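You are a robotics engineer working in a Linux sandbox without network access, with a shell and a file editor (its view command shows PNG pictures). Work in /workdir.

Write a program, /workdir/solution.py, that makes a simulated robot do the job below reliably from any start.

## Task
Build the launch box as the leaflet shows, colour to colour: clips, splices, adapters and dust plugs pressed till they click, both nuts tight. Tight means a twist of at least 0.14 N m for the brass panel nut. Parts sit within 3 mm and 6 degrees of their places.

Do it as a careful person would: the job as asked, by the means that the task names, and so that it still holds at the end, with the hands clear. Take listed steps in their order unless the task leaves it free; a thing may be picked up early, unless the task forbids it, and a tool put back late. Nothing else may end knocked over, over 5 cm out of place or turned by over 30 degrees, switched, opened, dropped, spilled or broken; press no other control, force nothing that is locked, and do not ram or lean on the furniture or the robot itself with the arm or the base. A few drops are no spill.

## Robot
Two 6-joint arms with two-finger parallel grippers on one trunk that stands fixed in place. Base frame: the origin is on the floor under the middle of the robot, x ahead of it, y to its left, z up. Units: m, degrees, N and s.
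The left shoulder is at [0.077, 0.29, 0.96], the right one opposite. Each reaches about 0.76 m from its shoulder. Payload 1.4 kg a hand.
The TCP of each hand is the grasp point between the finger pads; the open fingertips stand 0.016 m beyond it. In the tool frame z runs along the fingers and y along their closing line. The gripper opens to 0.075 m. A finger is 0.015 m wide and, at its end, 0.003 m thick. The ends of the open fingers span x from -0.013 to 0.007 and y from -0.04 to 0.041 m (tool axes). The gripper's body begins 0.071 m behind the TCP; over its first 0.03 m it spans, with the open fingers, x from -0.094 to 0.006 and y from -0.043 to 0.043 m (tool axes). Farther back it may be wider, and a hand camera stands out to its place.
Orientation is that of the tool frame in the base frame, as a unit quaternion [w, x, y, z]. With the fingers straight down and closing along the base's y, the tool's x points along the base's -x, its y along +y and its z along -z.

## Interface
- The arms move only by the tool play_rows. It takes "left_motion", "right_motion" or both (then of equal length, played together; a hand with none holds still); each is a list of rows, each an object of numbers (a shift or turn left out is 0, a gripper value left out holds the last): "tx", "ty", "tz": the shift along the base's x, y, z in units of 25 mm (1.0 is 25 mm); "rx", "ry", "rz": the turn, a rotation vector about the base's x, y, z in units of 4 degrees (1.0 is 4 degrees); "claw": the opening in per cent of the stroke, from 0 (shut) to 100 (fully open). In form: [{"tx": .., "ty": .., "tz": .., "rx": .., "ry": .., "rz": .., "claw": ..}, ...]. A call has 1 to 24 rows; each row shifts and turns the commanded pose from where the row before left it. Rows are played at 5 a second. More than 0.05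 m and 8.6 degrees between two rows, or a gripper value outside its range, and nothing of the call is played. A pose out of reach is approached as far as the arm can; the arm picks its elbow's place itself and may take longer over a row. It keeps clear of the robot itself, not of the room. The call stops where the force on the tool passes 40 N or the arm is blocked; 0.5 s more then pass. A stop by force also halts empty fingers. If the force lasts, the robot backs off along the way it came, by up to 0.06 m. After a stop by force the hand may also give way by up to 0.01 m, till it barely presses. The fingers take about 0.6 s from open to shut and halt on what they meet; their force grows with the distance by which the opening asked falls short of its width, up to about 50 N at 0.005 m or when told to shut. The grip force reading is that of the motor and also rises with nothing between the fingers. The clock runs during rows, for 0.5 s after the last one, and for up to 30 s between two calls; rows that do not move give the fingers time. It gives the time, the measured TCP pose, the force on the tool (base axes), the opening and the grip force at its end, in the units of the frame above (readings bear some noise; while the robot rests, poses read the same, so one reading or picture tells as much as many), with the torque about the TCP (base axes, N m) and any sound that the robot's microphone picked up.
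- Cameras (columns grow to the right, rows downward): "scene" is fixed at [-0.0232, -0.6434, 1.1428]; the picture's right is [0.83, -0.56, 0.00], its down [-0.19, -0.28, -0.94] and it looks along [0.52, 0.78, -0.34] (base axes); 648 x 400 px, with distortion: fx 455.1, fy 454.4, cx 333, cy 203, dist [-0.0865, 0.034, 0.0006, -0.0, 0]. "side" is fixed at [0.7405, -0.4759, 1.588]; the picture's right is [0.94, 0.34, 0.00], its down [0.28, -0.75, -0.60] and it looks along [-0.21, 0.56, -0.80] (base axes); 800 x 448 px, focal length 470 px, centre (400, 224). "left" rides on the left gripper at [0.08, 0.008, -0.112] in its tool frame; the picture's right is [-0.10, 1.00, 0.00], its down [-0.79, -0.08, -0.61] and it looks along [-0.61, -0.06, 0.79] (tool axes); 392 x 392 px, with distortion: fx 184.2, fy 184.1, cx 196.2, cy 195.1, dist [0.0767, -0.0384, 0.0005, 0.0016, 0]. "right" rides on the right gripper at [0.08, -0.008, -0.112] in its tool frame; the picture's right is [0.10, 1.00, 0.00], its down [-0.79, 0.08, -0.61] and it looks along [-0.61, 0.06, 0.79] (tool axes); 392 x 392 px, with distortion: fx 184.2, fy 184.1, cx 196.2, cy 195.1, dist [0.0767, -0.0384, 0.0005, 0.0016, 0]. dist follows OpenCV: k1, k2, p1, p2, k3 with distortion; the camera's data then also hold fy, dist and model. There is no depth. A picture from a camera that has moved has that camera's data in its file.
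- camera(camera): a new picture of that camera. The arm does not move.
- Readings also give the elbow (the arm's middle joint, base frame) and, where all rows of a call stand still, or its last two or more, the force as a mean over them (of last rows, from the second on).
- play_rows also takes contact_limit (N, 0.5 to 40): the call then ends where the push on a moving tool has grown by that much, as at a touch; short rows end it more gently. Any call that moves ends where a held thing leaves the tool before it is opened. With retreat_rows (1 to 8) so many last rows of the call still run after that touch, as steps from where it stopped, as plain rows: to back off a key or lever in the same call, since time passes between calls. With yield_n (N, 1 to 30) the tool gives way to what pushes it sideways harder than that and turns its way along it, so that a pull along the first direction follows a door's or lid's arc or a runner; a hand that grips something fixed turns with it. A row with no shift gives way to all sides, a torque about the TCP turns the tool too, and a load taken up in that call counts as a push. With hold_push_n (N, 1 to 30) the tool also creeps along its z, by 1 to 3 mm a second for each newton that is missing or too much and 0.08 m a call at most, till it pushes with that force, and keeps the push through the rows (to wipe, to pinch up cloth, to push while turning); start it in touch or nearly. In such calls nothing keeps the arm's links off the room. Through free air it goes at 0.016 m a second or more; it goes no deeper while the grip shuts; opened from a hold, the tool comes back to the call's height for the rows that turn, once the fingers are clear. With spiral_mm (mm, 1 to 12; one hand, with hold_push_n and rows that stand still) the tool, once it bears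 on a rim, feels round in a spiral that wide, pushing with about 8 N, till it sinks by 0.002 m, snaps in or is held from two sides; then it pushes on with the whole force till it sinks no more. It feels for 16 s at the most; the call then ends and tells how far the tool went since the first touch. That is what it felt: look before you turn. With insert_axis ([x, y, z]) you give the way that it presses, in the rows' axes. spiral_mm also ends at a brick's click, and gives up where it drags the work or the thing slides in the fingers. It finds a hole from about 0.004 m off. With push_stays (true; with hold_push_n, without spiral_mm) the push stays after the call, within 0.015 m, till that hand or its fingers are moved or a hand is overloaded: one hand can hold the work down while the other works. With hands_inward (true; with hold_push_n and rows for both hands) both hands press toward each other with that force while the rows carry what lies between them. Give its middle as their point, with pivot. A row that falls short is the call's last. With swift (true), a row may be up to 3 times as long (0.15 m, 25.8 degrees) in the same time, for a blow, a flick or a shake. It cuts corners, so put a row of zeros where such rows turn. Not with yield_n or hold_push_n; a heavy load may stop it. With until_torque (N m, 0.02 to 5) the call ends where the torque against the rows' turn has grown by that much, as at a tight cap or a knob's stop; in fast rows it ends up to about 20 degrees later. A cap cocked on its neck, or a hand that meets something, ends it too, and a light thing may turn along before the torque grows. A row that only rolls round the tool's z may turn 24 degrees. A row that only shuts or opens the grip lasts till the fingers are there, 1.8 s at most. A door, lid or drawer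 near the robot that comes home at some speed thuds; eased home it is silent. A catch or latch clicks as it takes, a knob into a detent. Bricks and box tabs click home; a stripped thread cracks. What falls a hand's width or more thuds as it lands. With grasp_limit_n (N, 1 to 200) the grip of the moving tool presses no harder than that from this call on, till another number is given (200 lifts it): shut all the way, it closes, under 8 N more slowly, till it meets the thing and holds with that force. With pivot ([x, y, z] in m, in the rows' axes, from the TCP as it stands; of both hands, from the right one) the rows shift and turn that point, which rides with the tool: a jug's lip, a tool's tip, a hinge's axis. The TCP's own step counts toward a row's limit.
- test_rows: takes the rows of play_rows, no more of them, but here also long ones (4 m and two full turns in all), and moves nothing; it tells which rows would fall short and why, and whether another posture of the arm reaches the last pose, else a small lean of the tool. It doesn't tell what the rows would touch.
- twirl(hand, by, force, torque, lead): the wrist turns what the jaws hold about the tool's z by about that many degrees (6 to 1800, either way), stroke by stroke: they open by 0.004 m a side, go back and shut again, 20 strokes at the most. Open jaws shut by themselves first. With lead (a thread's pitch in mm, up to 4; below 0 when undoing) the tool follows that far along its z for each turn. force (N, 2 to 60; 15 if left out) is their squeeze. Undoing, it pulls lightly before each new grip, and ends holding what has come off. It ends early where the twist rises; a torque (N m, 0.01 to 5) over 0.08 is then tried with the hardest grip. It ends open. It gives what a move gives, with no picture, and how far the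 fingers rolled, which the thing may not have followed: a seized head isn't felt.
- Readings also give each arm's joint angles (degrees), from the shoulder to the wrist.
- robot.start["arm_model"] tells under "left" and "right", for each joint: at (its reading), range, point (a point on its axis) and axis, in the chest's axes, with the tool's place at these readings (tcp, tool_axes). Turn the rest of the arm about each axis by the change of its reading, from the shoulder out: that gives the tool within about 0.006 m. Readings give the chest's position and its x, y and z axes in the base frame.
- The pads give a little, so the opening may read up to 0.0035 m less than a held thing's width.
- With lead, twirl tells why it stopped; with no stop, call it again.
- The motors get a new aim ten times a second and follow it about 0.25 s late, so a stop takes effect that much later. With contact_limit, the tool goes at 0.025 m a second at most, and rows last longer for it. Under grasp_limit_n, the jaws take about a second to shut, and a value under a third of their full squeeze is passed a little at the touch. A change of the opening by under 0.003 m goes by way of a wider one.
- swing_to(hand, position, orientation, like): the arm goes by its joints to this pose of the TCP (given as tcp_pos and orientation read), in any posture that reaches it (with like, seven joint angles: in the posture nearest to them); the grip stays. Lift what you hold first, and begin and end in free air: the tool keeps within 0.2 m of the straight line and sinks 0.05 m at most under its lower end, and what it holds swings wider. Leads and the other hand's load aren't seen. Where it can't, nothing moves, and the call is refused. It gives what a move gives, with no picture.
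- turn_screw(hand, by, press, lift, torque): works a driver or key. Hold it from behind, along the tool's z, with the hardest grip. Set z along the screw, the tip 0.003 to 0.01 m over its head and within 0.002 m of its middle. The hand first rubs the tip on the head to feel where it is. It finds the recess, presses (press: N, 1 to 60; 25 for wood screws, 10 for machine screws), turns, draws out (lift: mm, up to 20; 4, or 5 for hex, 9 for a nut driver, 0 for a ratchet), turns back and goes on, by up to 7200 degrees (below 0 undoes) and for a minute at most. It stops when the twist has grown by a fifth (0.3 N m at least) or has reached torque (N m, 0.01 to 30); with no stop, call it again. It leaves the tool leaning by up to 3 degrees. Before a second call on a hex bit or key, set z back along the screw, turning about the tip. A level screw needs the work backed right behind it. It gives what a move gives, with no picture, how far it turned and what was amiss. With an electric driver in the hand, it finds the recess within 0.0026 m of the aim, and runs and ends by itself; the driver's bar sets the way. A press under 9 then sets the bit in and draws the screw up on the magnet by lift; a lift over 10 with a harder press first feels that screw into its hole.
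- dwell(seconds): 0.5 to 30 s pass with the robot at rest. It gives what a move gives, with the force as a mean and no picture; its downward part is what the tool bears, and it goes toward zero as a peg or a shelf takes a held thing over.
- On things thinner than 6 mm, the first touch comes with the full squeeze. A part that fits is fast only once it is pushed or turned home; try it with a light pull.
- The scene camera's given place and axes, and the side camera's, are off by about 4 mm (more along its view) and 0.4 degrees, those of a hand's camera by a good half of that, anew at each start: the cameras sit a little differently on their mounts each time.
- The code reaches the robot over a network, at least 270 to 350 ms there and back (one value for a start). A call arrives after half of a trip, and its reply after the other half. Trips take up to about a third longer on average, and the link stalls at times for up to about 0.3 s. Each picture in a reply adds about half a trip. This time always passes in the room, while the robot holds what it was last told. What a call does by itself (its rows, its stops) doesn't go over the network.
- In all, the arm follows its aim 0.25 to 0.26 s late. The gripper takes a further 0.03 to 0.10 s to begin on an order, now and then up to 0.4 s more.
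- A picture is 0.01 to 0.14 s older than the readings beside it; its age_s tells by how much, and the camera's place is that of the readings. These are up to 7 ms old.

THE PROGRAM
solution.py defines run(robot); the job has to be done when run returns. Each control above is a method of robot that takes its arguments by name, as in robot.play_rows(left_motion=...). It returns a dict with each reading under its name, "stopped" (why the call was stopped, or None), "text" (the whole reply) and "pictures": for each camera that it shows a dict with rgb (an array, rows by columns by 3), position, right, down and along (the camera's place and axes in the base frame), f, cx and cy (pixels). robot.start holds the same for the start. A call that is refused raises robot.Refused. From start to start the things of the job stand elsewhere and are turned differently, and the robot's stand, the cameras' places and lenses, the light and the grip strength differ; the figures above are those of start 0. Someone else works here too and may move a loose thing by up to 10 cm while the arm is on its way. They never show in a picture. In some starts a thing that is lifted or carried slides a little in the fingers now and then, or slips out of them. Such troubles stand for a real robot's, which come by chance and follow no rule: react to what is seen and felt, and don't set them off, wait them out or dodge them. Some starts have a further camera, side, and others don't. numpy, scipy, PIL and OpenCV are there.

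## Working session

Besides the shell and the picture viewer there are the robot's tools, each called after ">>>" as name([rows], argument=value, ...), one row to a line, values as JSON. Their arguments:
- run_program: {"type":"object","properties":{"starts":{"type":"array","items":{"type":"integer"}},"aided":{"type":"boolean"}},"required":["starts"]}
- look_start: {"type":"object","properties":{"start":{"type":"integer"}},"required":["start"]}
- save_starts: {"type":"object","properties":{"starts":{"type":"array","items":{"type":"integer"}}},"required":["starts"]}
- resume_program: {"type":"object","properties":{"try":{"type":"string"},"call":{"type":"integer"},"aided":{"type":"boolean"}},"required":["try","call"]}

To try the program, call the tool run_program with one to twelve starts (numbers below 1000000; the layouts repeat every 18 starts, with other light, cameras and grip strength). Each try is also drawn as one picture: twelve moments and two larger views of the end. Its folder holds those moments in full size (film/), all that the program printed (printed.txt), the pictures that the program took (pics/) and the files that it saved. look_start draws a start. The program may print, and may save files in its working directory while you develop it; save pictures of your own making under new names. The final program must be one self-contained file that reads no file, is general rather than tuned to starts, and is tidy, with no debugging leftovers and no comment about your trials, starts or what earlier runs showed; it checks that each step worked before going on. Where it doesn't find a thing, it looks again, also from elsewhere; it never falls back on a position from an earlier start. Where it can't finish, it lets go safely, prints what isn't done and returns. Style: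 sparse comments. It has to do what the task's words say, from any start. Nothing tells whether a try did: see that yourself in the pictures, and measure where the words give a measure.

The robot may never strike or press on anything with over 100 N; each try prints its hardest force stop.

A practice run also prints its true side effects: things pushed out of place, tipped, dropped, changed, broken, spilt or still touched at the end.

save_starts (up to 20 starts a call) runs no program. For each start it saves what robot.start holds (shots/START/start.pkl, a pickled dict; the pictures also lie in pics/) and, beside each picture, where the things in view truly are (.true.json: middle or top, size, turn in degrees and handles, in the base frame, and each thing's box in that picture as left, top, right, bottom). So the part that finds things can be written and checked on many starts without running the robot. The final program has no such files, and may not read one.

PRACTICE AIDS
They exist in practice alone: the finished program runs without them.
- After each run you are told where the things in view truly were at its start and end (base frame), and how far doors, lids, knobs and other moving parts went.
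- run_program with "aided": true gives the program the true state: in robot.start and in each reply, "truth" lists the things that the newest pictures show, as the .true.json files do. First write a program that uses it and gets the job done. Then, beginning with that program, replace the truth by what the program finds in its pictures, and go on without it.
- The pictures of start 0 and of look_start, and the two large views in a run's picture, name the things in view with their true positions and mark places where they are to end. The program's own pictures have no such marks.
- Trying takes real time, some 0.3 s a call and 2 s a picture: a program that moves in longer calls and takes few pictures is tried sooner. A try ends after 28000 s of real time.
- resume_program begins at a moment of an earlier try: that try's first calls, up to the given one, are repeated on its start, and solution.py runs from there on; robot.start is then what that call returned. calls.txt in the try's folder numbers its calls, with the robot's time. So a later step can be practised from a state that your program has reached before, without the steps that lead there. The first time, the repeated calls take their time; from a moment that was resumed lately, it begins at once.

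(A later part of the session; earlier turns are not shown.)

```bash
cd /workdir && cat src/c_arm.py
```

```text
# ---------------------------------------------------------------- arms

STROKE = 0.075
TIP = 0.0155
CHEST = np.array([0.06, 0.0, 0.96])
BACKLASH = rad([0.17, 0.04, 0, 0, 0.05, 0.03])
FRICTION = rad([0.26, 0.85, 0.55, 0.42, 0.35, 0.45])
READY = rad([0, 22, 85, 70, 0, 0])
STIFFNESS = np.array([150, 150, 150, 13, 13, 11])
SCATTER = rad([0.025, 0.09, 0.11, 0.07, 0.07, 0.03])


# Along a finger in the tool's frame: z, the x of its flared edge, its thickness (mm).
FINGER = np.array([(15.5, -5, 2), (0, -19, 4.5), (-20, -37, 11), (-40, -57, 21), (-50, -72, 27), (-58, -96, 33)])


def finger_points(width):
    out = []
    for z in np.r_[15.5:-1:-3.1, -4:-60:-6]:
        back, thick = (np.interp(-z, -FINGER[:, 0], FINGER[:, i]) for i in (1, 2))
        out += [(x, y, z) for x in np.linspace(back, 6, 4 + int(-back / 9)) for y in (0, thick)]
    one = np.array(out) * MM + [0, width / 2, 0]
    return np.r_[one, one * [1, -1, 1]]


def hand_pieces(width):
    """The corners of the convex pieces that the hand's own camera sees of it."""
    rings = [np.array([(x, width / MM / 2 + y, z) for x in (back, 6) for y in (0, thick)]) for z, back, thick in FINGER]
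    body = np.array(list(itertools.product((-96, 8), (-52, 52), (-56, -100))))
    return [np.r_[a, b] * [1, e, 1] * MM for a, b in zip(rings, rings[1:]) for e in (-1, 1)] + [body * MM]


def body_points():
    body = itertools.product(np.linspace(-96, 8, 7), np.linspace(-46, 46, 7), (-66, -100))
    camera = [(x + 12 * np.cos(a), y, z + 12 * np.sin(a)) for x, z in ((80, -112), (89, -123), (60, -125), (35, -130))
              for y in (-24, -8, 8, 24) for a in np.arange(-1, 4) * np.pi / 6]
    wrist = itertools.product((-80, -8), (-36, 0, 36), (-130, -170))
    return np.array([*body, *camera, *wrist]) * MM


BODY = body_points()
FINGER_PAIR = finger_points(0.0)


def hand_points(width):
    side = np.repeat([1, -1], len(FINGER_PAIR) // 2)[:, None] * [0, width / 2, 0]
    return np.r_[FINGER_PAIR + side, BODY]


class Trouble(Exception):
    """A step went wrong in a way that looking again may mend."""


class Rig:
    """Kalman filter over the trunk's lean, each arm's errors and the places of case and panel."""
    SLOT = {'left': np.r_[0:27, 54:57], 'right': np.r_[27:57], 'case': np.r_[57:60], 'panel': np.r_[60:63]}

    def __init__(self):
        # Per joint: offset, flex under gravity, play under gravity; then the camera's mount and the arm's base.
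        mean = np.r_[rad([0] * 6 + [0, .05, .04, .2, .15, 0] + [0, 0, 0, .07, .08, 0] + [0] * 6), 0, 0, -4 * MM]
        spread = np.r_[rad([.5, .7, .8, 2.3, 1.3, 2.3, 0, .025, .07, .1, .2, 0, 0, 0, 0, .07, .04, .05]),
                       [2.2 * MM] * 3, rad([.25] * 3), 7 * MM, 4 * MM, 3 * MM]
        self.x = np.r_[mean, mean, 0, -0.015, 0, np.zeros(6)]
        self.P = np.diag(np.r_[spread, spread, 0.004, 0.006, 0.006, np.ones(6)] ** 2)

    def place(self, name):
        return flat(*self.x[self.SLOT[name]])

    def reset(self, name, T, shift=0.03, turn=0.2):
        i = self.SLOT[name]
        self.x[i] = T[0, 3], T[1, 3], yaw_of(T)
        self.P[i], self.P[:, i] = 0, 0
        self.P[i, i] = np.array([shift, shift, turn]) ** 2

    def update(self, view, name, M, information):
        """Takes in a sighting M of case or panel; False if it does not fit what is known."""
        arm = view.arm
        i = np.r_[self.SLOT[arm.side], self.SLOT[name]]

        def misfit(v):
            camera = arm.tool_at(view.q, view.lash, v) @ twist(v[33:]) @ arm.mount(v)
            return untwist(inv(flat(*v[30:33])) @ camera @ M)

        x = self.x
        for _ in range(2):
            r, J = jacobian(misfit, np.r_[x[i], np.zeros(6)], 1e-5)
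            noise = J[:, 33:] * np.repeat([0.4 * MM, rad(0.11)], 3)
            H = np.zeros((6, len(x)))
            H[:, i] = J[:, :33]
            S = H @ self.P @ H.T + noise @ noise.T + 4 * np.linalg.inv(information)
            gain = self.P @ H.T @ np.linalg.inv(S)
            surprise = r + H @ (self.x - x)
            x = self.x - gain @ surprise
        if surprise @ np.linalg.solve(S, surprise) > 40:
            return False
        self.x, self.P = x, self.P - gain @ S @ gain.T
        return True


def between(A, B, s):
    return pose(rot(s * rotvec(B[:3, :3] @ A[:3, :3].T)) @ A[:3, :3], A[:3, 3] + s * (B[:3, 3] - A[:3, 3]))


def gap(A, B):
    """Shift and turn from A to B in the base's axes."""
    return np.r_[B[:3, 3] - A[:3, 3], rotvec(B[:3, :3] @ A[:3, :3].T)]


def apart(A, B, shift, degrees):
    return norm(gap(A, B) / np.repeat([shift, rad(degrees)], 3))


class Arm:
    """q holds the joints as read, aim the joints as commanded, tool the true pose of the TCP."""
    WEIGHT = np.array([1 / MM, 1 / MM, 0.6 / MM, 1 / rad(1.6), 1 / rad(1.6), 1 / rad(1.0)])

    def __init__(self, robot, side, rig):
        self.robot, self.side, self.rig = robot, side, rig
        self.base = shoulder(side)
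        self.lash = np.zeros(6)
        self.stiction = FRICTION[:, None] * [-1, 1] - rad([0, 0.2, 0, 0.05, 0, 0])[:, None]
        self.load, self.weight, self.held_width = None, 0.0, 0.0
        self.clicks, self.clear = 0, True
        self.q = None
        self.read(robot.start)
        self.aim = self.q
        self.camera = inv(forward(side, self.q)) @ View(robot.start['pictures'][side]).T

    def read(self, reply):
        j, e = reply[self.side + '_joint angles'], SIGN[self.side]
        w, *xyz = reply[self.side + '_orientation']
        q = self.fused(rad([e * j[0], j[1], j[3], j[4], e * (j[5] - 90), e * j[6]]),
                       pose(Rotation.from_quat([*xyz, w]).as_matrix(), reply[self.side + '_tcp_pos']), rad(0.04))
        if self.q is not None:
            self.lash = np.clip(self.lash - (q - self.q), -BACKLASH, BACKLASH)
        self.q, self.reply = q, reply
        self.width = reply[self.side + '_grip_width']
        self.force = np.array(reply[self.side + '_force'])
        self.clicks += 'snap' in reply['text']

    def call(self, control, **arguments):
        self.clear = False
        try:
            self.read(getattr(self.robot, control)(**arguments))
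        except self.robot.Refused as refusal:
            raise Trouble(f'{control} was refused: {refusal}')

    @property
    def lag(self):
        """How far each joint's command must lead, backward and forward, to move it."""
        if not self.weight:
            return self.stiction
        return self.stiction + (self.levers(self.load.local)[2] * self.weight / STIFFNESS)[:, None]

    def fused(self, q, T, turn):
        """Joint angles that agree best with their rounded readings and with the tool's pose."""
        weight = 1 / np.repeat([0.07 * MM, turn], 3)
        J = tool_jacobian(self.side, q) * weight[:, None]
        return q + np.linalg.solve(J.T @ J + np.eye(6) / rad(0.04) ** 2, J.T @ (gap(forward(self.side, q), T) * weight))

    def error(self, q, lash, x=None):
        x = self.rig.x[Rig.SLOT[self.side]] if x is None else x
        g = gravity(self.side, q)
        return x[:6] + x[6:12] * g + x[12:18] * np.tanh(g / 0.05) + lash

    def tool_at(self, q, lash, x=None):
        return self.trunk(x) @ forward(self.side, q + self.error(q, lash, x))

    def trunk(self, x=None):
        x = self.rig.x[Rig.SLOT[self.side]] if x is None else x
        return shifted(turned(np.eye(4), x[27:30], CHEST), x[24:27])

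    def mount(self, x=None):
        x = self.rig.x[Rig.SLOT[self.side]] if x is None else x
        return self.camera @ twist(x[18:24])

    @property
    def tool(self):
        return self.tool_at(self.q, self.lash)

    def strain(self, T):
        """A cost for being near the joints' limits or full stretch at T."""
        q = inverse(self.side, inv(self.trunk()) @ T)
        if q is not None:
            q = q - self.rig.x[Rig.SLOT[self.side]][:6]
        if slack(q) < 2.5:
            return np.inf
        beyond = np.maximum(Q_LOW - q, q - Q_HIGH)
        return 4 * np.exp(beyond / rad([8, 8, 16, 6, 20, 8])).sum() + 8 * np.exp(beyond[2] / rad(6))

    def within_reach(self, T):
        """T, drawn in by a few millimetres if the arm does not stretch that far."""
        inward = unit((self.base - T[:3, 3]) * [1, 1, 0])
        for short in np.arange(7) * MM:
            if self.strain(shifted(T, short * inward)) < np.inf:
                return shifted(T, short * inward)
        raise Trouble('a pose is out of reach')

    def above(self, T, height):
        """The pose from which a dip by that height ends at T."""
        q = self.solve(T)
        if q is None:
            raise Trouble('a pose is out of reach')
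        return self.tool_at(q + np.eye(6)[1] * height / tool_jacobian(self.side, q)[2, 1], 0)

    def solve(self, T):
        """Joint readings that put the true TCP at T, or None."""
        q = inverse(self.side, inv(self.trunk()) @ T)
        return None if q is None else q - self.error(q - self.error(q, 0), 0)

    def play(self, stops, opening=None, pace=0.04, **options):
        """Commands a run through joint vectors, in rows no longer than pace; returns the last reply."""
        aims, turn = [self.aim], rad(18 if options.get('swift') else 8)
        for q in stops:
            q0 = aims[-1]
            poses = [forward(self.side, q0 + (q - q0) * s) for s in np.linspace(0, 1, 9)]
            steps = np.array([gap(a, b) for a, b in zip(poses, poses[1:])])
            n = int(8 * max(norm(steps[:, :3], axis=1).max() / pace, norm(steps[:, 3:], axis=1).max() / turn)) + 1
            aims += [q0 + (q - q0) * (k + 1) / n for k in range(n)]
        for first in range(0, len(aims) - 1, 24):
            part = aims[first:first + 25]
            poses = [forward(self.side, q) for q in part]
            rows = [dict(zip(('tx', 'ty', 'tz', 'rx', 'ry', 'rz'), (gap(a, b) / np.repeat([0.025, rad(4)], 3)).tolist()))
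                    for a, b in zip(poses, poses[1:])]
            if opening is not None:
                rows[0]['claw'] = float(np.clip(100 * opening / STROKE, 0, 100))
            self.call('play_rows', **{self.side + '_motion': rows}, **options)
            self.aim, reply = part[-1], self.reply
            stop = reply['stopped'] or 'out of reach' in reply['text'] and 'out of reach'
            if stop:
                self.relax()
                if 'until_torque' in options:
                    break
                raise Trouble(f'the {self.side} arm stopped: {stop}')
        return reply

    def grip(self, opening, **options):
        self.play([self.aim], opening, **options)

    def push(self, force):
        self.call('play_rows', **{self.side + '_motion': [{}] * 10}, hold_push_n=force)

    def sweep(self, stops, opening=None, pace=0.04):
        self.play(stops, opening, pace, **({} if self.load else {'swift': True}))
        for _ in range(3):
            if abs(self.aim - self.q).max() > rad(2.5):
                self.call('dwell', seconds=0.5)
        self.lash = -BACKLASH * np.tanh((self.aim - self.q) / rad(0.1))

    def swing(self, aim):
        """Sets the joints' aims exactly, which rows do not."""
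        aim, e = np.clip(aim, Q_LOW + rad(0.3), Q_HIGH - rad(0.3)), SIGN[self.side]
        T, a = forward(self.side, aim), np.degrees(aim).tolist()
        *xyz, w = Rotation.from_matrix(T[:3, :3]).as_quat().tolist()
        self.call('swing_to', hand=self.side, position=T[:3, 3].tolist(), orientation=[w, *xyz],
                  like=[e * a[0], a[1], 0.0, a[2], a[3], 90 + e * a[4], e * a[5]])
        self.aim = self.q if self.reply['stopped'] else aim

    def relax(self):
        """Commands the arm to where it is, so that no joint is about to slip."""
        self.swing(self.q + self.lag.mean(1))

    def levers(self, grip=np.eye(4)):
        points, axes, T = chain(self.side, self.q + self.error(self.q, 0))
        return np.vstack([np.cross(axes, (T @ grip)[:3, 3] - points).T, axes.T])

    def correction(self, goal, grip=np.eye(4), weight=WEIGHT, joints=range(6), later=()):
        """The joint turns that gain more than their stick and slip would cost, and the present miss.

        Joints in later are left for a later move but count as free."""
        J, e = self.levers(grip) * weight[:, None], gap(self.tool @ grip, goal) * weight
        scatter = (norm(J, axis=0) * SCATTER) ** 2
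        options = []
        for n in range(len(joints) + 1):
            for free in map(list, itertools.combinations(joints, n)):
                dq = np.zeros(6)
                dq[free + list(later)] = np.linalg.lstsq(J[:, free + list(later)], e, rcond=1e-4)[0]
                rest = e - J @ dq
                beyond = np.maximum(Q_LOW - self.q - dq, self.q + dq - Q_HIGH) + rad(1.5)
                dq[list(later)] = 0
                options.append((rest @ rest + scatter[free].sum() + 1e4 * (beyond[free] > 0).sum(), dq, rest))
        return min(options, key=lambda o: o[0])[1], options[0][2] / weight

    def lead(self, way):
        return way * np.maximum(way * np.where(way > 0, self.lag[:, 1], self.lag[:, 0]), way * (self.aim - self.q))

    def learn(self, way, before):
        trail = self.aim - self.q - (self.lag - self.stiction)[:, 0]
        for j in np.flatnonzero(way * (self.q - before) > rad(0.05)):
            seen = way[j] * np.clip(way[j] * trail[j], 0.2 * FRICTION[j], 1.8 * FRICTION[j])
            self.stiction[j, int(way[j] > 0)] += 0.3 * (seen - self.stiction[j, int(way[j] > 0)])

    def nudge(self, dq, free_air=True):
        """Turns joints by dq, allowing for friction and backlash; the others keep their aim."""
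        way, before = np.sign(dq), self.q
        self.swing(np.where(way, self.q + dq + self.lash + way * BACKLASH + self.lead(way), self.aim))
        if free_air:
            self.learn(way, before)

    def dip(self, depth, grip=np.eye(4), free_air=False):
        """Lowers or lifts by the shoulder alone, along an arc that is known beforehand."""
        self.nudge(np.eye(6)[1] * -depth / self.levers(grip)[2, 1], free_air)

    def glide(self, goal, pace=0.012, free_air=True, start=None):
        """A straight move, as far as the arm reaches, in which each joint's command leads by its friction."""
        start, before = self.tool if start is None else start, self.q
        d = gap(start, goal)
        n = int(max(norm(d[:3]) / pace, norm(d[3:]) / rad(300 * pace))) + 1
        q, aims, lag = before, [], self.lag
        way = np.sign(self.correction(goal)[0]) if norm(d[:3]) < 0.03 else np.ones(6)
        free = way != 0
        for k in range(n):
            T, last = between(start, goal, (k + 1) / n), q
            for _ in range(4):
                J = tool_jacobian(self.side, q) * self.WEIGHT[:, None] * free
                e = gap(self.tool_at(q, np.where(free, -BACKLASH * way, self.lash)), T) * self.WEIGHT
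                step = np.linalg.lstsq(J, e, rcond=1e-4)[0]
                q = np.clip(q + step / max(1, abs(step).max() / 0.1), Q_LOW + rad(1), Q_HIGH - rad(1))
                way = np.where(q > last, 1, -1) * free
            if norm(gap(self.tool_at(q, 0), T) * self.WEIGHT) > 6:
                break
            lead = np.where(way > 0, lag[:, 1], lag[:, 0])
            if k == 0:
                aims.append(np.where(free, before + 0.8 * lead, self.aim))
            aims.append(np.where(free, np.clip(q + lead, Q_LOW, Q_HIGH), self.aim))
        self.play(aims or [self.aim])
        if free_air:
            self.learn(way, before)

    def roll(self, start, angle, about, **options):
        """Turns the tool from the pose start about an upright axis."""
        steps = np.linspace(0, angle, int(abs(angle) / rad(14 if options.get('swift') else 6)) + 2)
        path = [self.solve(turned(start, UP * a, about)) for a in steps]
        if any(q is None for q in path):
            raise Trouble('no room to turn the wrist')
        path = np.array(path) + (self.q - path[0]) * np.linspace(1, 0, len(path))[:, None] ** 4
        way = np.tanh(np.gradient(path, axis=0) / rad(0.05))
        return self.play(path + self.lag.mean(1) + way * (0.4 * np.ptp(self.lag, axis=1) + BACKLASH), **options)

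    def settle(self, goal, grip=np.eye(4), weight=WEIGHT, tolerance=1.0, tries=5, **joints):
        """Nudges until the weighted miss is within tolerance; returns that miss."""
        for left in range(tries, -1, -1):
            dq, miss = self.correction(goal, grip, weight, **joints)
            if not left or norm(miss * weight) < tolerance or not dq.any():
                return miss
            self.nudge(dq)

    def look(self):
        """A picture taken with the arm at rest."""
        for _ in range(5):
            view, before = View(self.robot.camera(camera=self.side)['pictures'][self.side]), self.q
            view.q = self.q = self.fused(self.q, view.T @ inv(self.camera), rad(0.02))
            if apart(forward(self.side, before) @ self.camera, view.T, 0.6 * MM, 0.3) < 1:
                break
            self.call('dwell', seconds=0.5)
        view.arm, view.lash, view.width = self, self.lash, self.width
        self.locate(view)
        return view

    def locate(self, view):
        view.tool = self.tool_at(view.q, view.lash)
        view.T = view.tool @ self.mount()
        view.fingers = view.covered([apply(view.tool, X) for X in hand_pieces(view.width + 1.5 * MM)])
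        view.hand = view.hidden = grown(view.fingers, 3)
```

>>> run_program(starts=[9,14,0,11,1,4,6,7,10,12,16,13], aided=true)

```text
start 9: the program ran to its end; ended at 4908 s after 3353 calls; force stops 0; side effects: none; picture: runs/031_start9/film.png
truly, at the start (base frame, m): launch case middle [0.552, 0.169, 0.769], turned -91.0 degrees; yellow launch spool middle [0.514, 0.467, 0.753], turned -14.0 degrees; orange launch spool middle [0.414, 0.471, 0.753], turned -16.0 degrees; port panel middle [0.742, 0.482, 0.754], turned -91.0 degrees; hub clip middle [0.639, 0.336, 0.746], turned 86.0 degrees; hub clip middle [0.701, 0.243, 0.746], turned 23.0 degrees; mechanical splice middle [0.697, 0.271, 0.743], turned -36.0 degrees; mechanical splice middle [0.451, 0.23, 0.743], turned -103.0 degrees; brass panel nut middle [0.415, -0.066, 0.749], turned -17.0 degrees; brass panel nut middle [0.468, 0.005, 0.749], turned -102.0 degrees; blue panel adapter middle [0.398, -0.017, 0.753], turned 25.0 degrees; blue dust plug middle [0.658, 0.128, 0.75], turned -91.0 degrees; green panel adapter middle [0.397, -0.18, 0.753], turned -52.0 degrees; green dust plug middle [0.731, -0.085, 0.75], turned -109.0 degrees; beige panel adapter middle [0.671, -0.117, 0.753], turned -170.0 degrees; beige dust plug middle [0.727, 0.005, 0.75], turned 53.0 degrees
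truly, at the end (base frame, m): launch case middle [0.415, 0.318, 0.769], turned -85.0 degrees; yellow launch spool middle [0.435, 0.366, 0.757], turned 1.0 degrees; orange launch spool middle [0.442, 0.274, 0.757], turned -100.0 degrees; port panel middle [0.415, 0.318, 0.804], turned -85.0 degrees; hub clip middle [0.443, 0.274, 0.777], turned -53.0 degrees; hub clip middle [0.435, 0.366, 0.777], turned -32.0 degrees; mechanical splice middle [0.382, 0.279, 0.76], turned -86.0 degrees; brass panel nut middle [0.415, -0.066, 0.749], turned -17.0 degrees; brass panel nut middle [0.393, 0.404, 0.802], turned -95.0 degrees; blue panel adapter middle [0.398, -0.017, 0.753], turned 25.0 degrees; blue dust plug middle [0.658, 0.128, 0.75], turned -91.0 degrees; green panel adapter middle [0.397, -0.18, 0.753], turned -52.0 degrees; green dust plug middle [0.731, -0.085, 0.75], turned -109.0 degrees; beige panel adapter middle [0.671, -0.117, 0.753], turned -170.0 degrees; beige dust plug middle [0.727, 0.005, 0.75], turned 53.0 degrees; teal panel adapter middle [0.542, -0.224, 0.753], turned -26.0 degrees
troubles 7 last nut 1

start 14: the program ran to its end; ended at 4379 s after 2597 calls; force stops 0; side effects: none; picture: runs/031_start14/film.png
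truly, at the start (base frame, m): launch case middle [0.549, 0.152, 0.769], turned -90.0 degrees; yellow launch spool middle [0.429, 0.45, 0.753], turned -3.0 degrees; orange launch spool middle [0.371, 0.336, 0.753], turned -88.0 degrees; port panel middle [0.595, 0.452, 0.754], turned -52.0 degrees; hub clip middle [0.425, 0.219, 0.746], turned 79.0 degrees; hub clip middle [0.343, 0.076, 0.746], turned 23.0 degrees; mechanical splice middle [0.52, -0.018, 0.749], turned -98.0 degrees; mechanical splice middle [0.688, 0.028, 0.743], turned 44.0 degrees; brass panel nut middle [0.439, -0.047, 0.749], turned 94.0 degrees; brass panel nut middle [0.474, -0.16, 0.749], turned 66.0 degrees; blue panel adapter middle [0.438, 0.007, 0.753], turned 15.0 degrees; blue dust plug middle [0.374, 0.029, 0.75], turned 95.0 degrees; green panel adapter middle [0.396, -0.039, 0.753], turned 93.0 degrees; green dust plug middle [0.708, 0.202, 0.75], turned -10.0 degrees; beige panel adapter middle [0.42, -0.103, 0.753], turned 125.0 degrees; beige dust plug middle [0.639, 0.017, 0.75], turned 51.0 degrees
truly, at the end (base frame, m): launch case middle [0.458, 0.26, 0.769], turned -117.0 degrees; yellow launch spool middle [0.501, 0.291, 0.757], turned 145.0 degrees; orange launch spool middle [0.459, 0.209, 0.757], turned -24.0 degrees; port panel middle [0.458, 0.26, 0.804], turned -117.0 degrees; hub clip middle [0.5, 0.29, 0.777], turned 7.0 degrees; hub clip middle [0.459, 0.208, 0.777], turned -36.0 degrees; mechanical splice middle [0.41, 0.244, 0.76], turned -117.0 degrees; brass panel nut middle [0.485, 0.345, 0.802], turned 58.0 degrees; brass panel nut middle [0.474, -0.16, 0.749], turned 66.0 degrees; blue panel adapter middle [0.438, 0.007, 0.753], turned 15.0 degrees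; blue dust plug middle [0.374, 0.029, 0.75], turned 95.0 degrees; green panel adapter middle [0.396, -0.039, 0.753], turned 93.0 degrees; green dust plug middle [0.708, 0.202, 0.75], turned -10.0 degrees; beige panel adapter middle [0.42, -0.103, 0.753], turned 125.0 degrees; beige dust plug middle [0.639, 0.017, 0.75], turned 51.0 degrees; teal panel adapter middle [0.689, -0.076, 0.753], turned -126.0 degrees
troubles 9 last nut 1

start 0: the program ran to its end; ended at 4444 s after 2951 calls; force stops 0; side effects: none; picture: runs/031_start0/film.png
truly, at the start (base frame, m): launch case middle [0.587, 0.083, 0.769], turned -80.0 degrees; yellow launch spool middle [0.39, 0.32, 0.753], turned 154.0 degrees; orange launch spool middle [0.405, 0.473, 0.753], turned -49.0 degrees; port panel middle [0.585, 0.349, 0.754], turned -135.0 degrees; hub clip middle [0.38, 0.238, 0.746], turned 68.0 degrees; hub clip middle [0.39, 0.155, 0.746], turned -101.0 degrees; mechanical splice middle [0.399, -0.186, 0.743], turned 56.0 degrees; mechanical splice middle [0.444, 0.084, 0.743], turned 27.0 degrees; brass panel nut middle [0.469, -0.077, 0.749], turned -30.0 degrees; brass panel nut middle [0.392, -0.131, 0.749], turned -114.0 degrees; blue panel adapter middle [0.708, -0.075, 0.753], turned 51.0 degrees; blue dust plug middle [0.393, 0.051, 0.75], turned -171.0 degrees; green panel adapter middle [0.471, 0.137, 0.753], turned 31.0 degrees; green dust plug middle [0.417, -0.323, 0.75], turned 64.0 degrees; beige panel adapter middle [0.7, 0.007, 0.753], turned 86.0 degrees; beige dust plug middle [0.655, -0.247, 0.75], turned 67.0 degrees
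truly, at the end (base frame, m): launch case middle [0.425, 0.322, 0.769], turned -72.0 degrees; yellow launch spool middle [0.434, 0.374, 0.757], turned 41.0 degrees; orange launch spool middle [0.462, 0.287, 0.757], turned -116.0 degrees; port panel middle [0.426, 0.323, 0.804], turned -72.0 degrees; hub clip middle [0.434, 0.374, 0.777], turned 72.0 degrees; hub clip middle [0.462, 0.286, 0.777], turned -151.0 degrees; mechanical splice middle [0.402, 0.277, 0.76], turned -73.0 degrees; mechanical splice middle [0.38, 0.346, 0.76], turned 107.0 degrees; brass panel nut middle [0.469, -0.077, 0.749], turned -30.0 degrees; brass panel nut middle [0.385, 0.402, 0.802], turned 143.0 degrees; blue panel adapter middle [0.708, -0.075, 0.753], turned 51.0 degrees; blue dust plug middle [0.393, 0.051, 0.75], turned -171.0 degrees; green panel adapter middle [0.471, 0.137, 0.753], turned 31.0 degrees; green dust plug middle [0.417, -0.323, 0.75], turned 64.0 degrees; beige panel adapter middle [0.7, 0.007, 0.753], turned 86.0 degrees; beige dust plug middle [0.655, -0.247, 0.75], turned 67.0 degrees
troubles 9 last nut 1

start 11: the program ran to its end; ended at 1425 s after 1061 calls; force stops 2, the hardest at 42 N; side effects: none; picture: runs/031_start11/film.png
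truly, at the start (base frame, m): launch case middle [0.555, 0.11, 0.769], turned -90.0 degrees; yellow launch spool middle [0.445, 0.325, 0.753], turned 44.0 degrees; orange launch spool middle [0.458, 0.443, 0.753], turned -75.0 degrees; port panel middle [0.604, 0.369, 0.754], turned 92.0 degrees; hub clip middle [0.451, -0.103, 0.746], turned -180.0 degrees; hub clip middle [0.71, 0.063, 0.746], turned -91.0 degrees; mechanical splice middle [0.416, 0.238, 0.743], turned 2.0 degrees; mechanical splice middle [0.445, 0.103, 0.743], turned 133.0 degrees; brass panel nut middle [0.4, 0.14, 0.749], turned -2.0 degrees; brass panel nut middle [0.478, -0.251, 0.749], turned -60.0 degrees; blue panel adapter middle [0.682, -0.08, 0.753], turned 31.0 degrees; blue dust plug middle [0.368, -0.166, 0.75], turned 40.0 degrees; green panel adapter middle [0.689, 0.115, 0.753], turned 119.0 degrees; green dust plug middle [0.699, -0.124, 0.75], turned -5.0 degrees; beige panel adapter middle [0.467, -0.193, 0.753], turned -19.0 degrees; beige dust plug middle [0.434, -0.042, 0.75], turned 4.0 degrees
truly, at the end (base frame, m): launch case middle [0.44, 0.278, 0.769], turned 88.0 degrees; yellow launch spool middle [0.414, 0.234, 0.757], turned 11.0 degrees; orange launch spool middle [0.418, 0.325, 0.757], turned 142.0 degrees; port panel middle [0.604, 0.369, 0.754], turned 92.0 degrees; hub clip middle [0.414, 0.233, 0.777], turned -170.0 degrees; hub clip middle [0.418, 0.325, 0.777], turned 40.0 degrees; mechanical splice middle [0.475, 0.241, 0.76], turned -93.0 degrees; mechanical splice middle [0.453, 0.115, 0.743], turned 47.0 degrees; brass panel nut middle [0.4, 0.14, 0.749], turned -2.0 degrees; brass panel nut middle [0.478, -0.251, 0.749], turned -60.0 degrees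; blue panel adapter middle [0.682, -0.08, 0.753], turned 31.0 degrees; blue dust plug middle [0.368, -0.166, 0.75], turned 40.0 degrees; green panel adapter middle [0.689, 0.115, 0.753], turned 119.0 degrees; green dust plug middle [0.699, -0.124, 0.75], turned -5.0 degrees; beige panel adapter middle [0.467, -0.193, 0.753], turned -19.0 degrees; beige dust plug middle [0.434, -0.042, 0.75], turned 4.0 degrees
troubles 9 last splice 2

start 1: the program ran to its end; ended at 4793 s after 3436 calls; force stops 0; side effects: none; picture: runs/031_start1/film.png
truly, at the start (base frame, m): launch case middle [0.562, 0.121, 0.769], turned 5.0 degrees; yellow launch spool middle [0.547, 0.462, 0.753], turned -111.0 degrees; orange launch spool middle [0.362, 0.275, 0.753], turned -56.0 degrees; port panel middle [0.527, 0.296, 0.754], turned -176.0 degrees; hub clip middle [0.428, 0.423, 0.746], turned 132.0 degrees; hub clip middle [0.41, -0.25, 0.746], turned 173.0 degrees; mechanical splice middle [0.339, -0.022, 0.743], turned -53.0 degrees; mechanical splice middle [0.369, -0.16, 0.743], turned 84.0 degrees; brass panel nut middle [0.406, 0.138, 0.749], turned 123.0 degrees; brass panel nut middle [0.668, -0.1, 0.749], turned -178.0 degrees; blue panel adapter middle [0.593, -0.229, 0.753], turned 48.0 degrees; blue dust plug middle [0.426, -0.163, 0.756], turned 89.0 degrees; green panel adapter middle [0.606, -0.058, 0.753], turned 171.0 degrees; green dust plug middle [0.32, -0.119, 0.75], turned 140.0 degrees; beige panel adapter middle [0.674, -0.019, 0.753], turned -133.0 degrees; beige dust plug middle [0.412, -0.292, 0.75], turned -34.0 degrees
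truly, at the end (base frame, m): launch case middle [0.381, 0.47, 0.769], turned 91.0 degrees; yellow launch spool middle [0.358, 0.424, 0.757], turned -71.0 degrees; orange launch spool middle [0.356, 0.515, 0.757], turned -93.0 degrees; port panel middle [0.381, 0.47, 0.804], turned 91.0 degrees; hub clip middle [0.358, 0.423, 0.777], turned 169.0 degrees; hub clip middle [0.357, 0.515, 0.777], turned 29.0 degrees; mechanical splice middle [0.418, 0.434, 0.76], turned -89.0 degrees; mechanical splice middle [0.417, 0.506, 0.76], turned -91.0 degrees; brass panel nut middle [0.397, 0.382, 0.802], turned -103.0 degrees; brass panel nut middle [0.668, -0.1, 0.749], turned -178.0 degrees; blue panel adapter middle [0.593, -0.229, 0.753], turned 48.0 degrees; blue dust plug middle [0.426, -0.163, 0.756], turned 89.0 degrees; green panel adapter middle [0.606, -0.058, 0.753], turned 171.0 degrees; green dust plug middle [0.32, -0.119, 0.75], turned 140.0 degrees; beige panel adapter middle [0.674, -0.019, 0.753], turned -133.0 degrees; beige dust plug middle [0.412, -0.292, 0.75], turned -34.0 degrees
troubles 7 last nut 1

start 4: the program ran to its end; ended at 3353 s after 2518 calls; force stops 0; side effects: none; picture: runs/031_start4/film.png
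truly, at the start (base frame, m): launch case middle [0.533, 0.164, 0.769], turned 64.0 degrees; yellow launch spool middle [0.41, 0.503, 0.753], turned -47.0 degrees; orange launch spool middle [0.388, 0.345, 0.753], turned -89.0 degrees; port panel middle [0.582, 0.413, 0.754], turned -159.0 degrees; hub clip middle [0.35, 0.426, 0.746], turned 37.0 degrees; hub clip middle [0.37, -0.058, 0.746], turned 74.0 degrees; mechanical splice middle [0.363, 0.256, 0.743], turned 145.0 degrees; mechanical splice middle [0.436, -0.042, 0.743], turned -73.0 degrees; brass panel nut middle [0.394, -0.005, 0.749], turned -80.0 degrees; brass panel nut middle [0.651, -0.174, 0.749], turned -45.0 degrees; blue panel adapter middle [0.431, -0.207, 0.753], turned -176.0 degrees; blue dust plug middle [0.345, 0.002, 0.75], turned 23.0 degrees; green panel adapter middle [0.439, -0.164, 0.753], turned -172.0 degrees; green dust plug middle [0.689, -0.179, 0.75], turned -97.0 degrees; beige panel adapter middle [0.503, -0.209, 0.753], turned 62.0 degrees; beige dust plug middle [0.55, -0.063, 0.757], turned 100.0 degrees
truly, at the end (base frame, m): launch case middle [0.407, 0.535, 0.769], turned -67.0 degrees; yellow launch spool middle [0.412, 0.586, 0.757], turned -58.0 degrees; orange launch spool middle [0.448, 0.502, 0.757], turned 161.0 degrees; port panel middle [0.407, 0.535, 0.804], turned -67.0 degrees; hub clip middle [0.411, 0.586, 0.777], turned 117.0 degrees; hub clip middle [0.447, 0.502, 0.777], turned -33.0 degrees; mechanical splice middle [0.388, 0.488, 0.76], turned 113.0 degrees; mechanical splice middle [0.36, 0.554, 0.76], turned 112.0 degrees; brass panel nut middle [0.36, 0.61, 0.802], turned 106.0 degrees; brass panel nut middle [0.429, 0.448, 0.802],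 turned -88.0 degrees; blue panel adapter middle [0.431, -0.207, 0.753], turned -176.0 degrees; blue dust plug middle [0.345, 0.002, 0.75], turned 23.0 degrees; green panel adapter middle [0.439, -0.164, 0.753], turned -172.0 degrees; green dust plug middle [0.689, -0.179, 0.75], turned -97.0 degrees; beige panel adapter middle [0.503, -0.209, 0.753], turned 62.0 degrees; beige dust plug middle [0.55, -0.063, 0.757], turned 100.0 degrees
troubles 8 last nut 2

start 6: the program ran to its end; ended at 1210 s after 895 calls; force stops 2, the hardest at 44 N; side effects: none; picture: runs/031_start6/film.png
truly, at the start (base frame, m): launch case middle [0.545, 0.181, 0.769], turned -86.0 degrees; yellow launch spool middle [0.436, 0.499, 0.753], turned -42.0 degrees; orange launch spool middle [0.448, 0.339, 0.753], turned -12.0 degrees; port panel middle [0.61, 0.435, 0.754], turned 67.0 degrees; hub clip middle [0.685, 0.11, 0.746], turned -69.0 degrees; hub clip middle [0.417, 0.207, 0.746], turned 55.0 degrees; mechanical splice middle [0.694, 0.185, 0.743], turned -67.0 degrees; mechanical splice middle [0.446, -0.02, 0.756], turned 1.0 degrees; brass panel nut middle [0.487, -0.242, 0.749], turned 100.0 degrees; brass panel nut middle [0.407, -0.211, 0.749], turned 87.0 degrees; blue panel adapter middle [0.696, -0.118, 0.753], turned -169.0 degrees; blue dust plug middle [0.385, -0.119, 0.75], turned 8.0 degrees; green panel adapter middle [0.377, 0.266, 0.753], turned 35.0 degrees; green dust plug middle [0.618, -0.115, 0.75], turned -58.0 degrees; beige panel adapter middle [0.464, 0.024, 0.746], turned 17.0 degrees; beige dust plug middle [0.372, 0.211, 0.75], turned 62.0 degrees
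truly, at the end (base frame, m): launch case middle [0.432, 0.42, 0.769], turned 93.0 degrees; yellow launch spool middle [0.411, 0.373, 0.757], turned -141.0 degrees; orange launch spool middle [0.405, 0.464, 0.757], turned 108.0 degrees; port panel middle [0.61, 0.435, 0.754], turned 67.0 degrees; hub clip middle [0.406, 0.465, 0.777], turned 36.0 degrees; hub clip middle [0.411, 0.373, 0.777], turned -7.0 degrees; mechanical splice middle [0.47, 0.386, 0.76], turned -86.0 degrees; mechanical splice middle [0.431, 0.199, 0.756], turned 45.0 degrees; brass panel nut middle [0.487, -0.242, 0.749], turned 100.0 degrees; brass panel nut middle [0.407, -0.211, 0.749], turned 87.0 degrees; blue panel adapter middle [0.696, -0.118, 0.753], turned -169.0 degrees; blue dust plug middle [0.385, -0.119, 0.75], turned 8.0 degrees; green panel adapter middle [0.377, 0.266, 0.753], turned 35.0 degrees; green dust plug middle [0.618, -0.115, 0.75], turned -58.0 degrees; beige panel adapter middle [0.464, 0.025, 0.746], turned 17.0 degrees; beige dust plug middle [0.372, 0.211, 0.75], turned 62.0 degrees
troubles 8 last splice 2

start 7: the program ran to its end; ended at 4273 s after 2723 calls; force stops 0; side effects: launch rest tipped; launch rest on the floor; launch rest was pushed out of place; picture: runs/031_start7/film.png
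truly, at the start (base frame, m): launch case middle [0.502, 0.205, 0.769], turned -89.0 degrees; yellow launch spool middle [0.43, 0.647, 0.753], turned -122.0 degrees; orange launch spool middle [0.361, 0.471, 0.753], turned -97.0 degrees; port panel middle [0.551, 0.442, 0.754], turned -5.0 degrees; hub clip middle [0.363, 0.256, 0.746], turned 40.0 degrees; hub clip middle [0.664, 0.217, 0.746], turned 31.0 degrees; mechanical splice middle [0.665, 0.222, 0.756], turned 119.0 degrees; mechanical splice middle [0.596, -0.039, 0.743], turned 151.0 degrees; brass panel nut middle [0.4, -0.072, 0.749], turned -35.0 degrees; brass panel nut middle [0.407, -0.172, 0.749], turned -106.0 degrees; blue panel adapter middle [0.369, -0.024, 0.753], turned -95.0 degrees; blue dust plug middle [0.684, 0.073, 0.75], turned 165.0 degrees; green panel adapter middle [0.368, 0.065, 0.753], turned -82.0 degrees; green dust plug middle [0.507, 0.057, 0.75], turned 160.0 degrees; beige panel adapter middle [0.613, -0.105, 0.753], turned 135.0 degrees; beige dust plug middle [0.61, 0.331, 0.75], turned -160.0 degrees
truly, at the end (base frame, m): launch case middle [0.436, 0.303, 0.769], turned -128.0 degrees; orange launch spool middle [0.427, 0.252, 0.757], turned -163.0 degrees; port panel middle [0.436, 0.303, 0.804], turned -128.0 degrees; hub clip middle [0.483, 0.325, 0.777], turned -47.0 degrees; hub clip middle [0.426, 0.252, 0.777], turned -167.0 degrees; mechanical splice middle [0.43, 0.354, 0.76], turned -130.0 degrees; mechanical splice middle [0.385, 0.297, 0.76], turned 52.0 degrees; brass panel nut middle [0.479, 0.381, 0.802], turned 119.0 degrees; brass panel nut middle [0.371, 0.242, 0.802], turned -124.0 degrees; blue panel adapter middle [0.369, -0.024, 0.753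], turned -95.0 degrees; blue dust plug middle [0.684, 0.073, 0.75], turned 165.0 degrees; green panel adapter middle [0.368, 0.065, 0.753], turned -82.0 degrees; green dust plug middle [0.507, 0.057, 0.75], turned 160.0 degrees; beige panel adapter middle [0.613, -0.105, 0.753], turned 135.0 degrees; beige dust plug middle [0.61, 0.331, 0.75], turned -160.0 degrees; teal panel adapter middle [0.504, -0.164, 0.753], turned 171.0 degrees
troubles 9 last nut 2

start 10: the program ran to its end; ended at 4591 s after 3064 calls; force stops 0; side effects: none; picture: runs/031_start10/film.png
truly, at the start (base frame, m): launch case middle [0.493, 0.204, 0.769], turned 91.0 degrees; yellow launch spool middle [0.43, 0.589, 0.753], turned 175.0 degrees; orange launch spool middle [0.374, 0.364, 0.753], turned -128.0 degrees; port panel middle [0.558, 0.411, 0.754], turned -3.0 degrees; hub clip middle [0.305, 0.307, 0.746], turned -1.0 degrees; hub clip middle [0.376, 0.221, 0.746], turned -62.0 degrees; mechanical splice middle [0.434, -0.064, 0.743], turned 128.0 degrees; mechanical splice middle [0.603, 0.212, 0.743], turned 140.0 degrees; brass panel nut middle [0.331, 0.059, 0.749], turned 21.0 degrees; brass panel nut middle [0.358, 0.274, 0.749], turned 28.0 degrees; blue panel adapter middle [0.628, -0.012, 0.753], turned 164.0 degrees; blue dust plug middle [0.501, -0.018, 0.757], turned -85.0 degrees; green panel adapter middle [0.528, -0.21, 0.753], turned -180.0 degrees; green dust plug middle [0.53, -0.139, 0.75], turned -104.0 degrees; beige panel adapter middle [0.597, 0.067, 0.753], turned -168.0 degrees; beige dust plug middle [0.459, -0.149, 0.75], turned -142.0 degrees
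truly, at the end (base frame, m): launch case middle [0.463, 0.219, 0.769], turned -105.0 degrees; yellow launch spool middle [0.499, 0.257, 0.757], turned -151.0 degrees; orange launch spool middle [0.475, 0.168, 0.757], turned 76.0 degrees; port panel middle [0.464, 0.219, 0.804], turned -106.0 degrees; hub clip middle [0.499, 0.257, 0.777], turned 49.0 degrees; hub clip middle [0.474, 0.168, 0.777], turned -96.0 degrees; mechanical splice middle [0.419, 0.194, 0.759], turned -105.0 degrees; mechanical splice middle [0.438, 0.263, 0.761], turned -105.0 degrees; brass panel nut middle [0.427, 0.138, 0.802], turned 67.0 degrees; brass panel nut middle [0.473, 0.308, 0.802], turned 159.0 degrees; blue panel adapter middle [0.628, -0.012, 0.753], turned 164.0 degrees; blue dust plug middle [0.502, -0.017, 0.757], turned -85.0 degrees; green panel adapter middle [0.528, -0.21, 0.753], turned -180.0 degrees; green dust plug middle [0.53, -0.139, 0.75], turned -104.0 degrees; beige panel adapter middle [0.597, 0.067, 0.753], turned -168.0 degrees; beige dust plug middle [0.459, -0.149, 0.75], turned -142.0 degrees
troubles 11 last nut 2

start 12: the program ran to its end; ended at 2533 s after 1808 calls; force stops 0; side effects: none; picture: runs/031_start12/film.png
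truly, at the start (base frame, m): launch case middle [0.543, -0.053, 0.769], turned -88.0 degrees; yellow launch spool middle [0.466, 0.258, 0.753], turned 67.0 degrees; orange launch spool middle [0.424, 0.153, 0.753], turned 1.0 degrees; port panel middle [0.631, 0.211, 0.754], turned -93.0 degrees; hub clip middle [0.434, -0.196, 0.746], turned 129.0 degrees; hub clip middle [0.656, -0.102, 0.746], turned -20.0 degrees; mechanical splice middle [0.413, -0.03, 0.743], turned -43.0 degrees; mechanical splice middle [0.638, -0.221, 0.743], turned -17.0 degrees; brass panel nut middle [0.526, -0.423, 0.749], turned -49.0 degrees; brass panel nut middle [0.39, -0.401, 0.749], turned -115.0 degrees; blue panel adapter middle [0.392, -0.314, 0.753], turned 48.0 degrees; blue dust plug middle [0.558, -0.21, 0.757], turned -172.0 degrees; green panel adapter middle [0.626, -0.295, 0.753], turned 11.0 degrees; green dust plug middle [0.448, -0.388, 0.75], turned -169.0 degrees; beige panel adapter middle [0.456, -0.271, 0.753], turned 38.0 degrees; beige dust plug middle [0.441, -0.329, 0.75], turned -41.0 degrees
truly, at the end (base frame, m): launch case middle [0.434, 0.434, 0.769], turned -88.0 degrees; yellow launch spool middle [0.457, 0.481, 0.757], turned -104.0 degrees; orange launch spool middle [0.46, 0.389, 0.757], turned 71.0 degrees; port panel middle [0.434, 0.434, 0.804], turned -88.0 degrees; hub clip middle [0.457, 0.48, 0.777], turned 107.0 degrees; hub clip middle [0.459, 0.388, 0.777], turned -66.0 degrees; mechanical splice middle [0.397, 0.469, 0.76], turned 93.0 degrees; mechanical splice middle [0.399, 0.397, 0.76], turned -87.0 degrees; brass panel nut middle [0.422, 0.345, 0.802], turned 69.0 degrees; brass panel nut middle [0.418, 0.521, 0.802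], turned -90.0 degrees; blue panel adapter middle [0.392, -0.314, 0.753], turned 48.0 degrees; blue dust plug middle [0.558, -0.21, 0.757], turned -172.0 degrees; green panel adapter middle [0.626, -0.295, 0.753], turned 11.0 degrees; green dust plug middle [0.448, -0.388, 0.75], turned -169.0 degrees; beige panel adapter middle [0.456, -0.271, 0.753], turned 38.0 degrees; beige dust plug middle [0.441, -0.329, 0.75], turned -41.0 degrees
troubles 9 last nut 2

start 16: the program ran to its end; ended at 4878 s after 2914 calls; force stops 0; side effects: none; picture: runs/031_start16/film.png
truly, at the start (base frame, m): launch case middle [0.631, 0.035, 0.769], turned -78.0 degrees; yellow launch spool middle [0.436, 0.131, 0.753], turned 2.0 degrees; orange launch spool middle [0.419, 0.431, 0.753], turned -77.0 degrees; port panel middle [0.615, 0.263, 0.754], turned -171.0 degrees; hub clip middle [0.381, 0.228, 0.746], turned -62.0 degrees; hub clip middle [0.464, 0.066, 0.746], turned -34.0 degrees; mechanical splice middle [0.511, 0.125, 0.743], turned 129.0 degrees; mechanical splice middle [0.635, -0.173, 0.743], turned 109.0 degrees; brass panel nut middle [0.73, -0.178, 0.749], turned 74.0 degrees; brass panel nut middle [0.487, -0.025, 0.749], turned -9.0 degrees; blue panel adapter middle [0.432, -0.078, 0.753], turned 59.0 degrees; blue dust plug middle [0.58, -0.323, 0.75], turned 77.0 degrees; green panel adapter middle [0.414, -0.146, 0.753], turned 40.0 degrees; green dust plug middle [0.414, 0.071, 0.75], turned 79.0 degrees; beige panel adapter middle [0.547, -0.346, 0.753], turned 67.0 degrees; beige dust plug middle [0.374, -0.223, 0.75], turned -96.0 degrees
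truly, at the end (base frame, m): launch case middle [0.449, 0.442, 0.769], turned -94.0 degrees; yellow launch spool middle [0.477, 0.486, 0.757], turned 19.0 degrees; orange launch spool middle [0.47, 0.395, 0.757], turned -95.0 degrees; port panel middle [0.449, 0.442, 0.804], turned -95.0 degrees; hub clip middle [0.477, 0.486, 0.777], turned 24.0 degrees; hub clip middle [0.47, 0.394, 0.777], turned 7.0 degrees; mechanical splice middle [0.416, 0.48, 0.76], turned -94.0 degrees; mechanical splice middle [0.411, 0.409, 0.76], turned 86.0 degrees; brass panel nut middle [0.73, -0.178, 0.749], turned 74.0 degrees; brass panel nut middle [0.442, 0.531, 0.802], turned -171.0 degrees; blue panel adapter middle [0.432, -0.078, 0.753], turned 59.0 degrees; blue dust plug middle [0.58, -0.323, 0.75], turned 77.0 degrees; green panel adapter middle [0.414, -0.146, 0.753], turned 40.0 degrees; green dust plug middle [0.414, 0.071, 0.75], turned 79.0 degrees; beige panel adapter middle [0.547, -0.346, 0.753], turned 67.0 degrees; beige dust plug middle [0.374, -0.223, 0.75], turned -96.0 degrees
troubles 8 last nut 1

start 13: the program ran to its end; ended at 4527 s after 3136 calls; force stops 0; side effects: launch plug green is still touched; picture: runs/031_start13/film.png
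truly, at the start (base frame, m): launch case middle [0.571, 0.042, 0.769], turned 69.0 degrees; yellow launch spool middle [0.411, 0.316, 0.753], turned 31.0 degrees; orange launch spool middle [0.355, 0.145, 0.753], turned -29.0 degrees; port panel middle [0.616, 0.367, 0.754], turned 119.0 degrees; hub clip middle [0.434, -0.064, 0.746], turned -174.0 degrees; hub clip middle [0.339, 0.247, 0.746], turned 76.0 degrees; mechanical splice middle [0.533, -0.112, 0.743], turned 48.0 degrees; mechanical splice middle [0.642, -0.18, 0.743], turned -44.0 degrees; brass panel nut middle [0.335, -0.173, 0.749], turned 19.0 degrees; brass panel nut middle [0.433, -0.121, 0.749], turned -175.0 degrees; blue panel adapter middle [0.515, -0.157, 0.759], turned 92.0 degrees; blue dust plug middle [0.47, -0.361, 0.75], turned 147.0 degrees; green panel adapter middle [0.375, -0.344, 0.753], turned -73.0 degrees; green dust plug middle [0.347, -0.21, 0.75], turned -105.0 degrees; beige panel adapter middle [0.645, -0.244, 0.753], turned -149.0 degrees; beige dust plug middle [0.381, -0.172, 0.75], turned 114.0 degrees
truly, at the end (base frame, m): launch case middle [0.403, 0.464, 0.769], turned 96.0 degrees; yellow launch spool middle [0.385, 0.417, 0.757], turned -3.0 degrees; orange launch spool middle [0.375, 0.508, 0.757], turned -36.0 degrees; port panel middle [0.403, 0.464, 0.804], turned 96.0 degrees; hub clip middle [0.375, 0.508, 0.777], turned 87.0 degrees; hub clip middle [0.385, 0.416, 0.777], turned 6.0 degrees; mechanical splice middle [0.443, 0.433, 0.76], turned 95.0 degrees; mechanical splice middle [0.435, 0.504, 0.76], turned 95.0 degrees; brass panel nut middle [0.427, 0.379, 0.802], turned -98.0 degrees; brass panel nut middle [0.408, 0.553, 0.802], turned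 73.0 degrees; blue panel adapter middle [0.447, 0.414, 0.794], turned -81.0 degrees; blue dust plug middle [0.447, 0.414, 0.81], turned -84.0 degrees; green panel adapter middle [0.443, 0.45, 0.794], turned -81.0 degrees; green dust plug middle [0.333, -0.209, 0.782], turned -124.0 degrees; beige panel adapter middle [0.439, 0.486, 0.794], turned 96.0 degrees; beige dust plug middle [0.381, -0.172, 0.75], turned 114.0 degrees
troubles 6 last green dust plug
```

```bash
cd /workdir && for s in 9 14 0 11 1 4 6 7 10 12 16 13; do echo "== $s"; grep -E "Trying again|Giving up|Not done|ENOUGH|END|Traceback|  !.*(force|block|thud|crack)" runs/031_start$s/trace.txt | cut -c1-130 | uniq -c | head -24; done
```

```text
== 9
      1 Trying again: the panel has moved in the fingers.
      6 Trying again: the nut does not get tight.
      1 ENOUGH
      1 END t 4908 calls 3353 cpu 99 pics 292
== 14
      1 Trying again: the fingers have missed the splice.
      7 Trying again: the nut does not get tight.
      1 Giving up: the nut does not get tight.
      1 Not done: nut 1, nut 2, blue adapter, green adapter, beige adapter, teal adapter, blue dust plug, green dust plug, beige dust plug
      1 END t 4379 calls 2597 cpu 80 pics 320
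== 0
      1 Trying again: the left arm stopped: stopped in row 4 (left hand): the held thing left the tool; the commanded pose is now the meas
      7 Trying again: the nut does not get tight.
      1 Giving up: the fingers do not get down beside the panel.
      1 Not done: nut 1, nut 2, blue adapter, green adapter, beige adapter, teal adapter, blue dust plug, green dust plug, beige dust plug
      1 END t 4444 calls 2951 cpu 89 pics 309
== 11
      2 Trying again: the fingers have missed the splice.
      1   ! 781 swing_to stopped (right hand): the force on the tool passed its limit at 42 N (the readings are from after the stop); the 
      1   ! 790 swing_to stopped (right hand): the force on the tool passed its limit at 40 N (the readings are from after the stop); the 
      1 Trying again: the fingers do not get down beside the splice.
      1 Trying again: the splice is not where it was.
      2 Trying again: the fingers have missed the splice.
      1 Trying again: the fingers do not get down beside the splice.
      1 Trying again: the fingers have missed the splice.
      1 Giving up: the fingers have missed the splice.
      1 Not done: splice 2, panel, nut 1, nut 2, blue adapter, green adapter, beige adapter, teal adapter, blue dust plug, green dust plug
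      1 END t 1425 calls 1061 cpu 49 pics 181
== 1
      1 Trying again: the case is not where it was.
      1 Trying again: the nut does not get tight.
      1 Trying again: the case is not to be seen.
      4 Trying again: the nut does not get tight.
      1 ENOUGH
      1 END t 4793 calls 3436 cpu 107 pics 296
== 4
      1 Trying again: the nut is not where it was.
      3 Trying again: the case is not where it was.
      1 Trying again: the nut is not where it was.
      1 Trying again: the case is not where it was.
      1 Trying again: the nut does not get tight.
      1 Giving up: the nut does not get tight.
      1 Not done: nut 2, blue adapter, green adapter, beige adapter, teal adapter, blue dust plug, green dust plug, beige dust plug, teal 
      1 END t 3353 calls 2518 cpu 92 pics 246
== 6
      1 Trying again: the fingers have missed the splice.
      4 Trying again: the fingers do not get down beside the splice.
      1   ! 776 swing_to stopped (left hand): the force on the tool passed its limit at 44 N (the readings are from after the stop); the c
      1 Trying again: the case is not where it was.
      1 Trying again: the fingers do not get down beside the splice.
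      1   ! 859 swing_to stopped (left hand): the force on the tool passed its limit at 44 N (the readings are from after the stop); the c
      1 Giving up: the case is not where it was.
      1 Not done: splice 2, panel, nut 1, nut 2, blue adapter, green adapter, beige adapter, teal adapter, blue dust plug, green dust plug
      1 END t 1210 calls 895 cpu 43 pics 178
== 7
      1 Trying again: the left arm stopped: stopped in row 8 (left hand): the held thing left the tool; the commanded pose is now the meas
      1 Trying again: the right arm stopped: stopped in row 4 (right hand): the held thing left the tool; the commanded pose is now the me
      3 Trying again: the nut does not get tight.
      1   ! 2113 play_rows stopped in row 21 (left hand): the held thing left the tool; the commanded pose is now the measured one ['heard
      1   ! 2114 swing_to None ['heard: thud']
      1 Trying again: the nut does not get tight.
      1 Trying again: the case does not get within reach.
      1 Trying again: the nut does not get tight.
      1 Giving up: the nut does not get tight.
      1 Not done: nut 2, blue adapter, green adapter, beige adapter, teal adapter, blue dust plug, green dust plug, beige dust plug, teal 
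      1 END t 4273 calls 2723 cpu 92 pics 351
== 10
      4 Trying again: the fingers have missed the splice.
      1 Trying again: the panel does not go in.
      6 Trying again: the nut does not get tight.
      1 ENOUGH
      1 END t 4590 calls 3064 cpu 98 pics 369
== 12
      1 Trying again: the fingers have missed the splice.
      7 Trying again: the case is not where it was.
      1 Giving up: the case is not where it was.
      1 Not done: nut 2, blue adapter, green adapter, beige adapter, teal adapter, blue dust plug, green dust plug, beige dust plug, teal 
      1 END t 2533 calls 1808 cpu 64 pics 222
== 16
      1 Trying again: the spool is not where it was.
      7 Trying again: the nut does not get tight.
      1 ENOUGH
      1 END t 4878 calls 2914 cpu 82 pics 291
== 13
      1 Trying again: the right arm stopped: stopped in row 9 (right hand): the held thing left the tool; the commanded pose is now the me
      2 Trying again: the nut does not get tight.
      1 Trying again: the case is not where it was.
      1 Trying again: the nut does not get tight.
      1 Trying again: swing_to was refused: it found no way there; nothing moved.
      1 ENOUGH
      1 END t 4527 calls 3135 cpu 109 pics 334
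```

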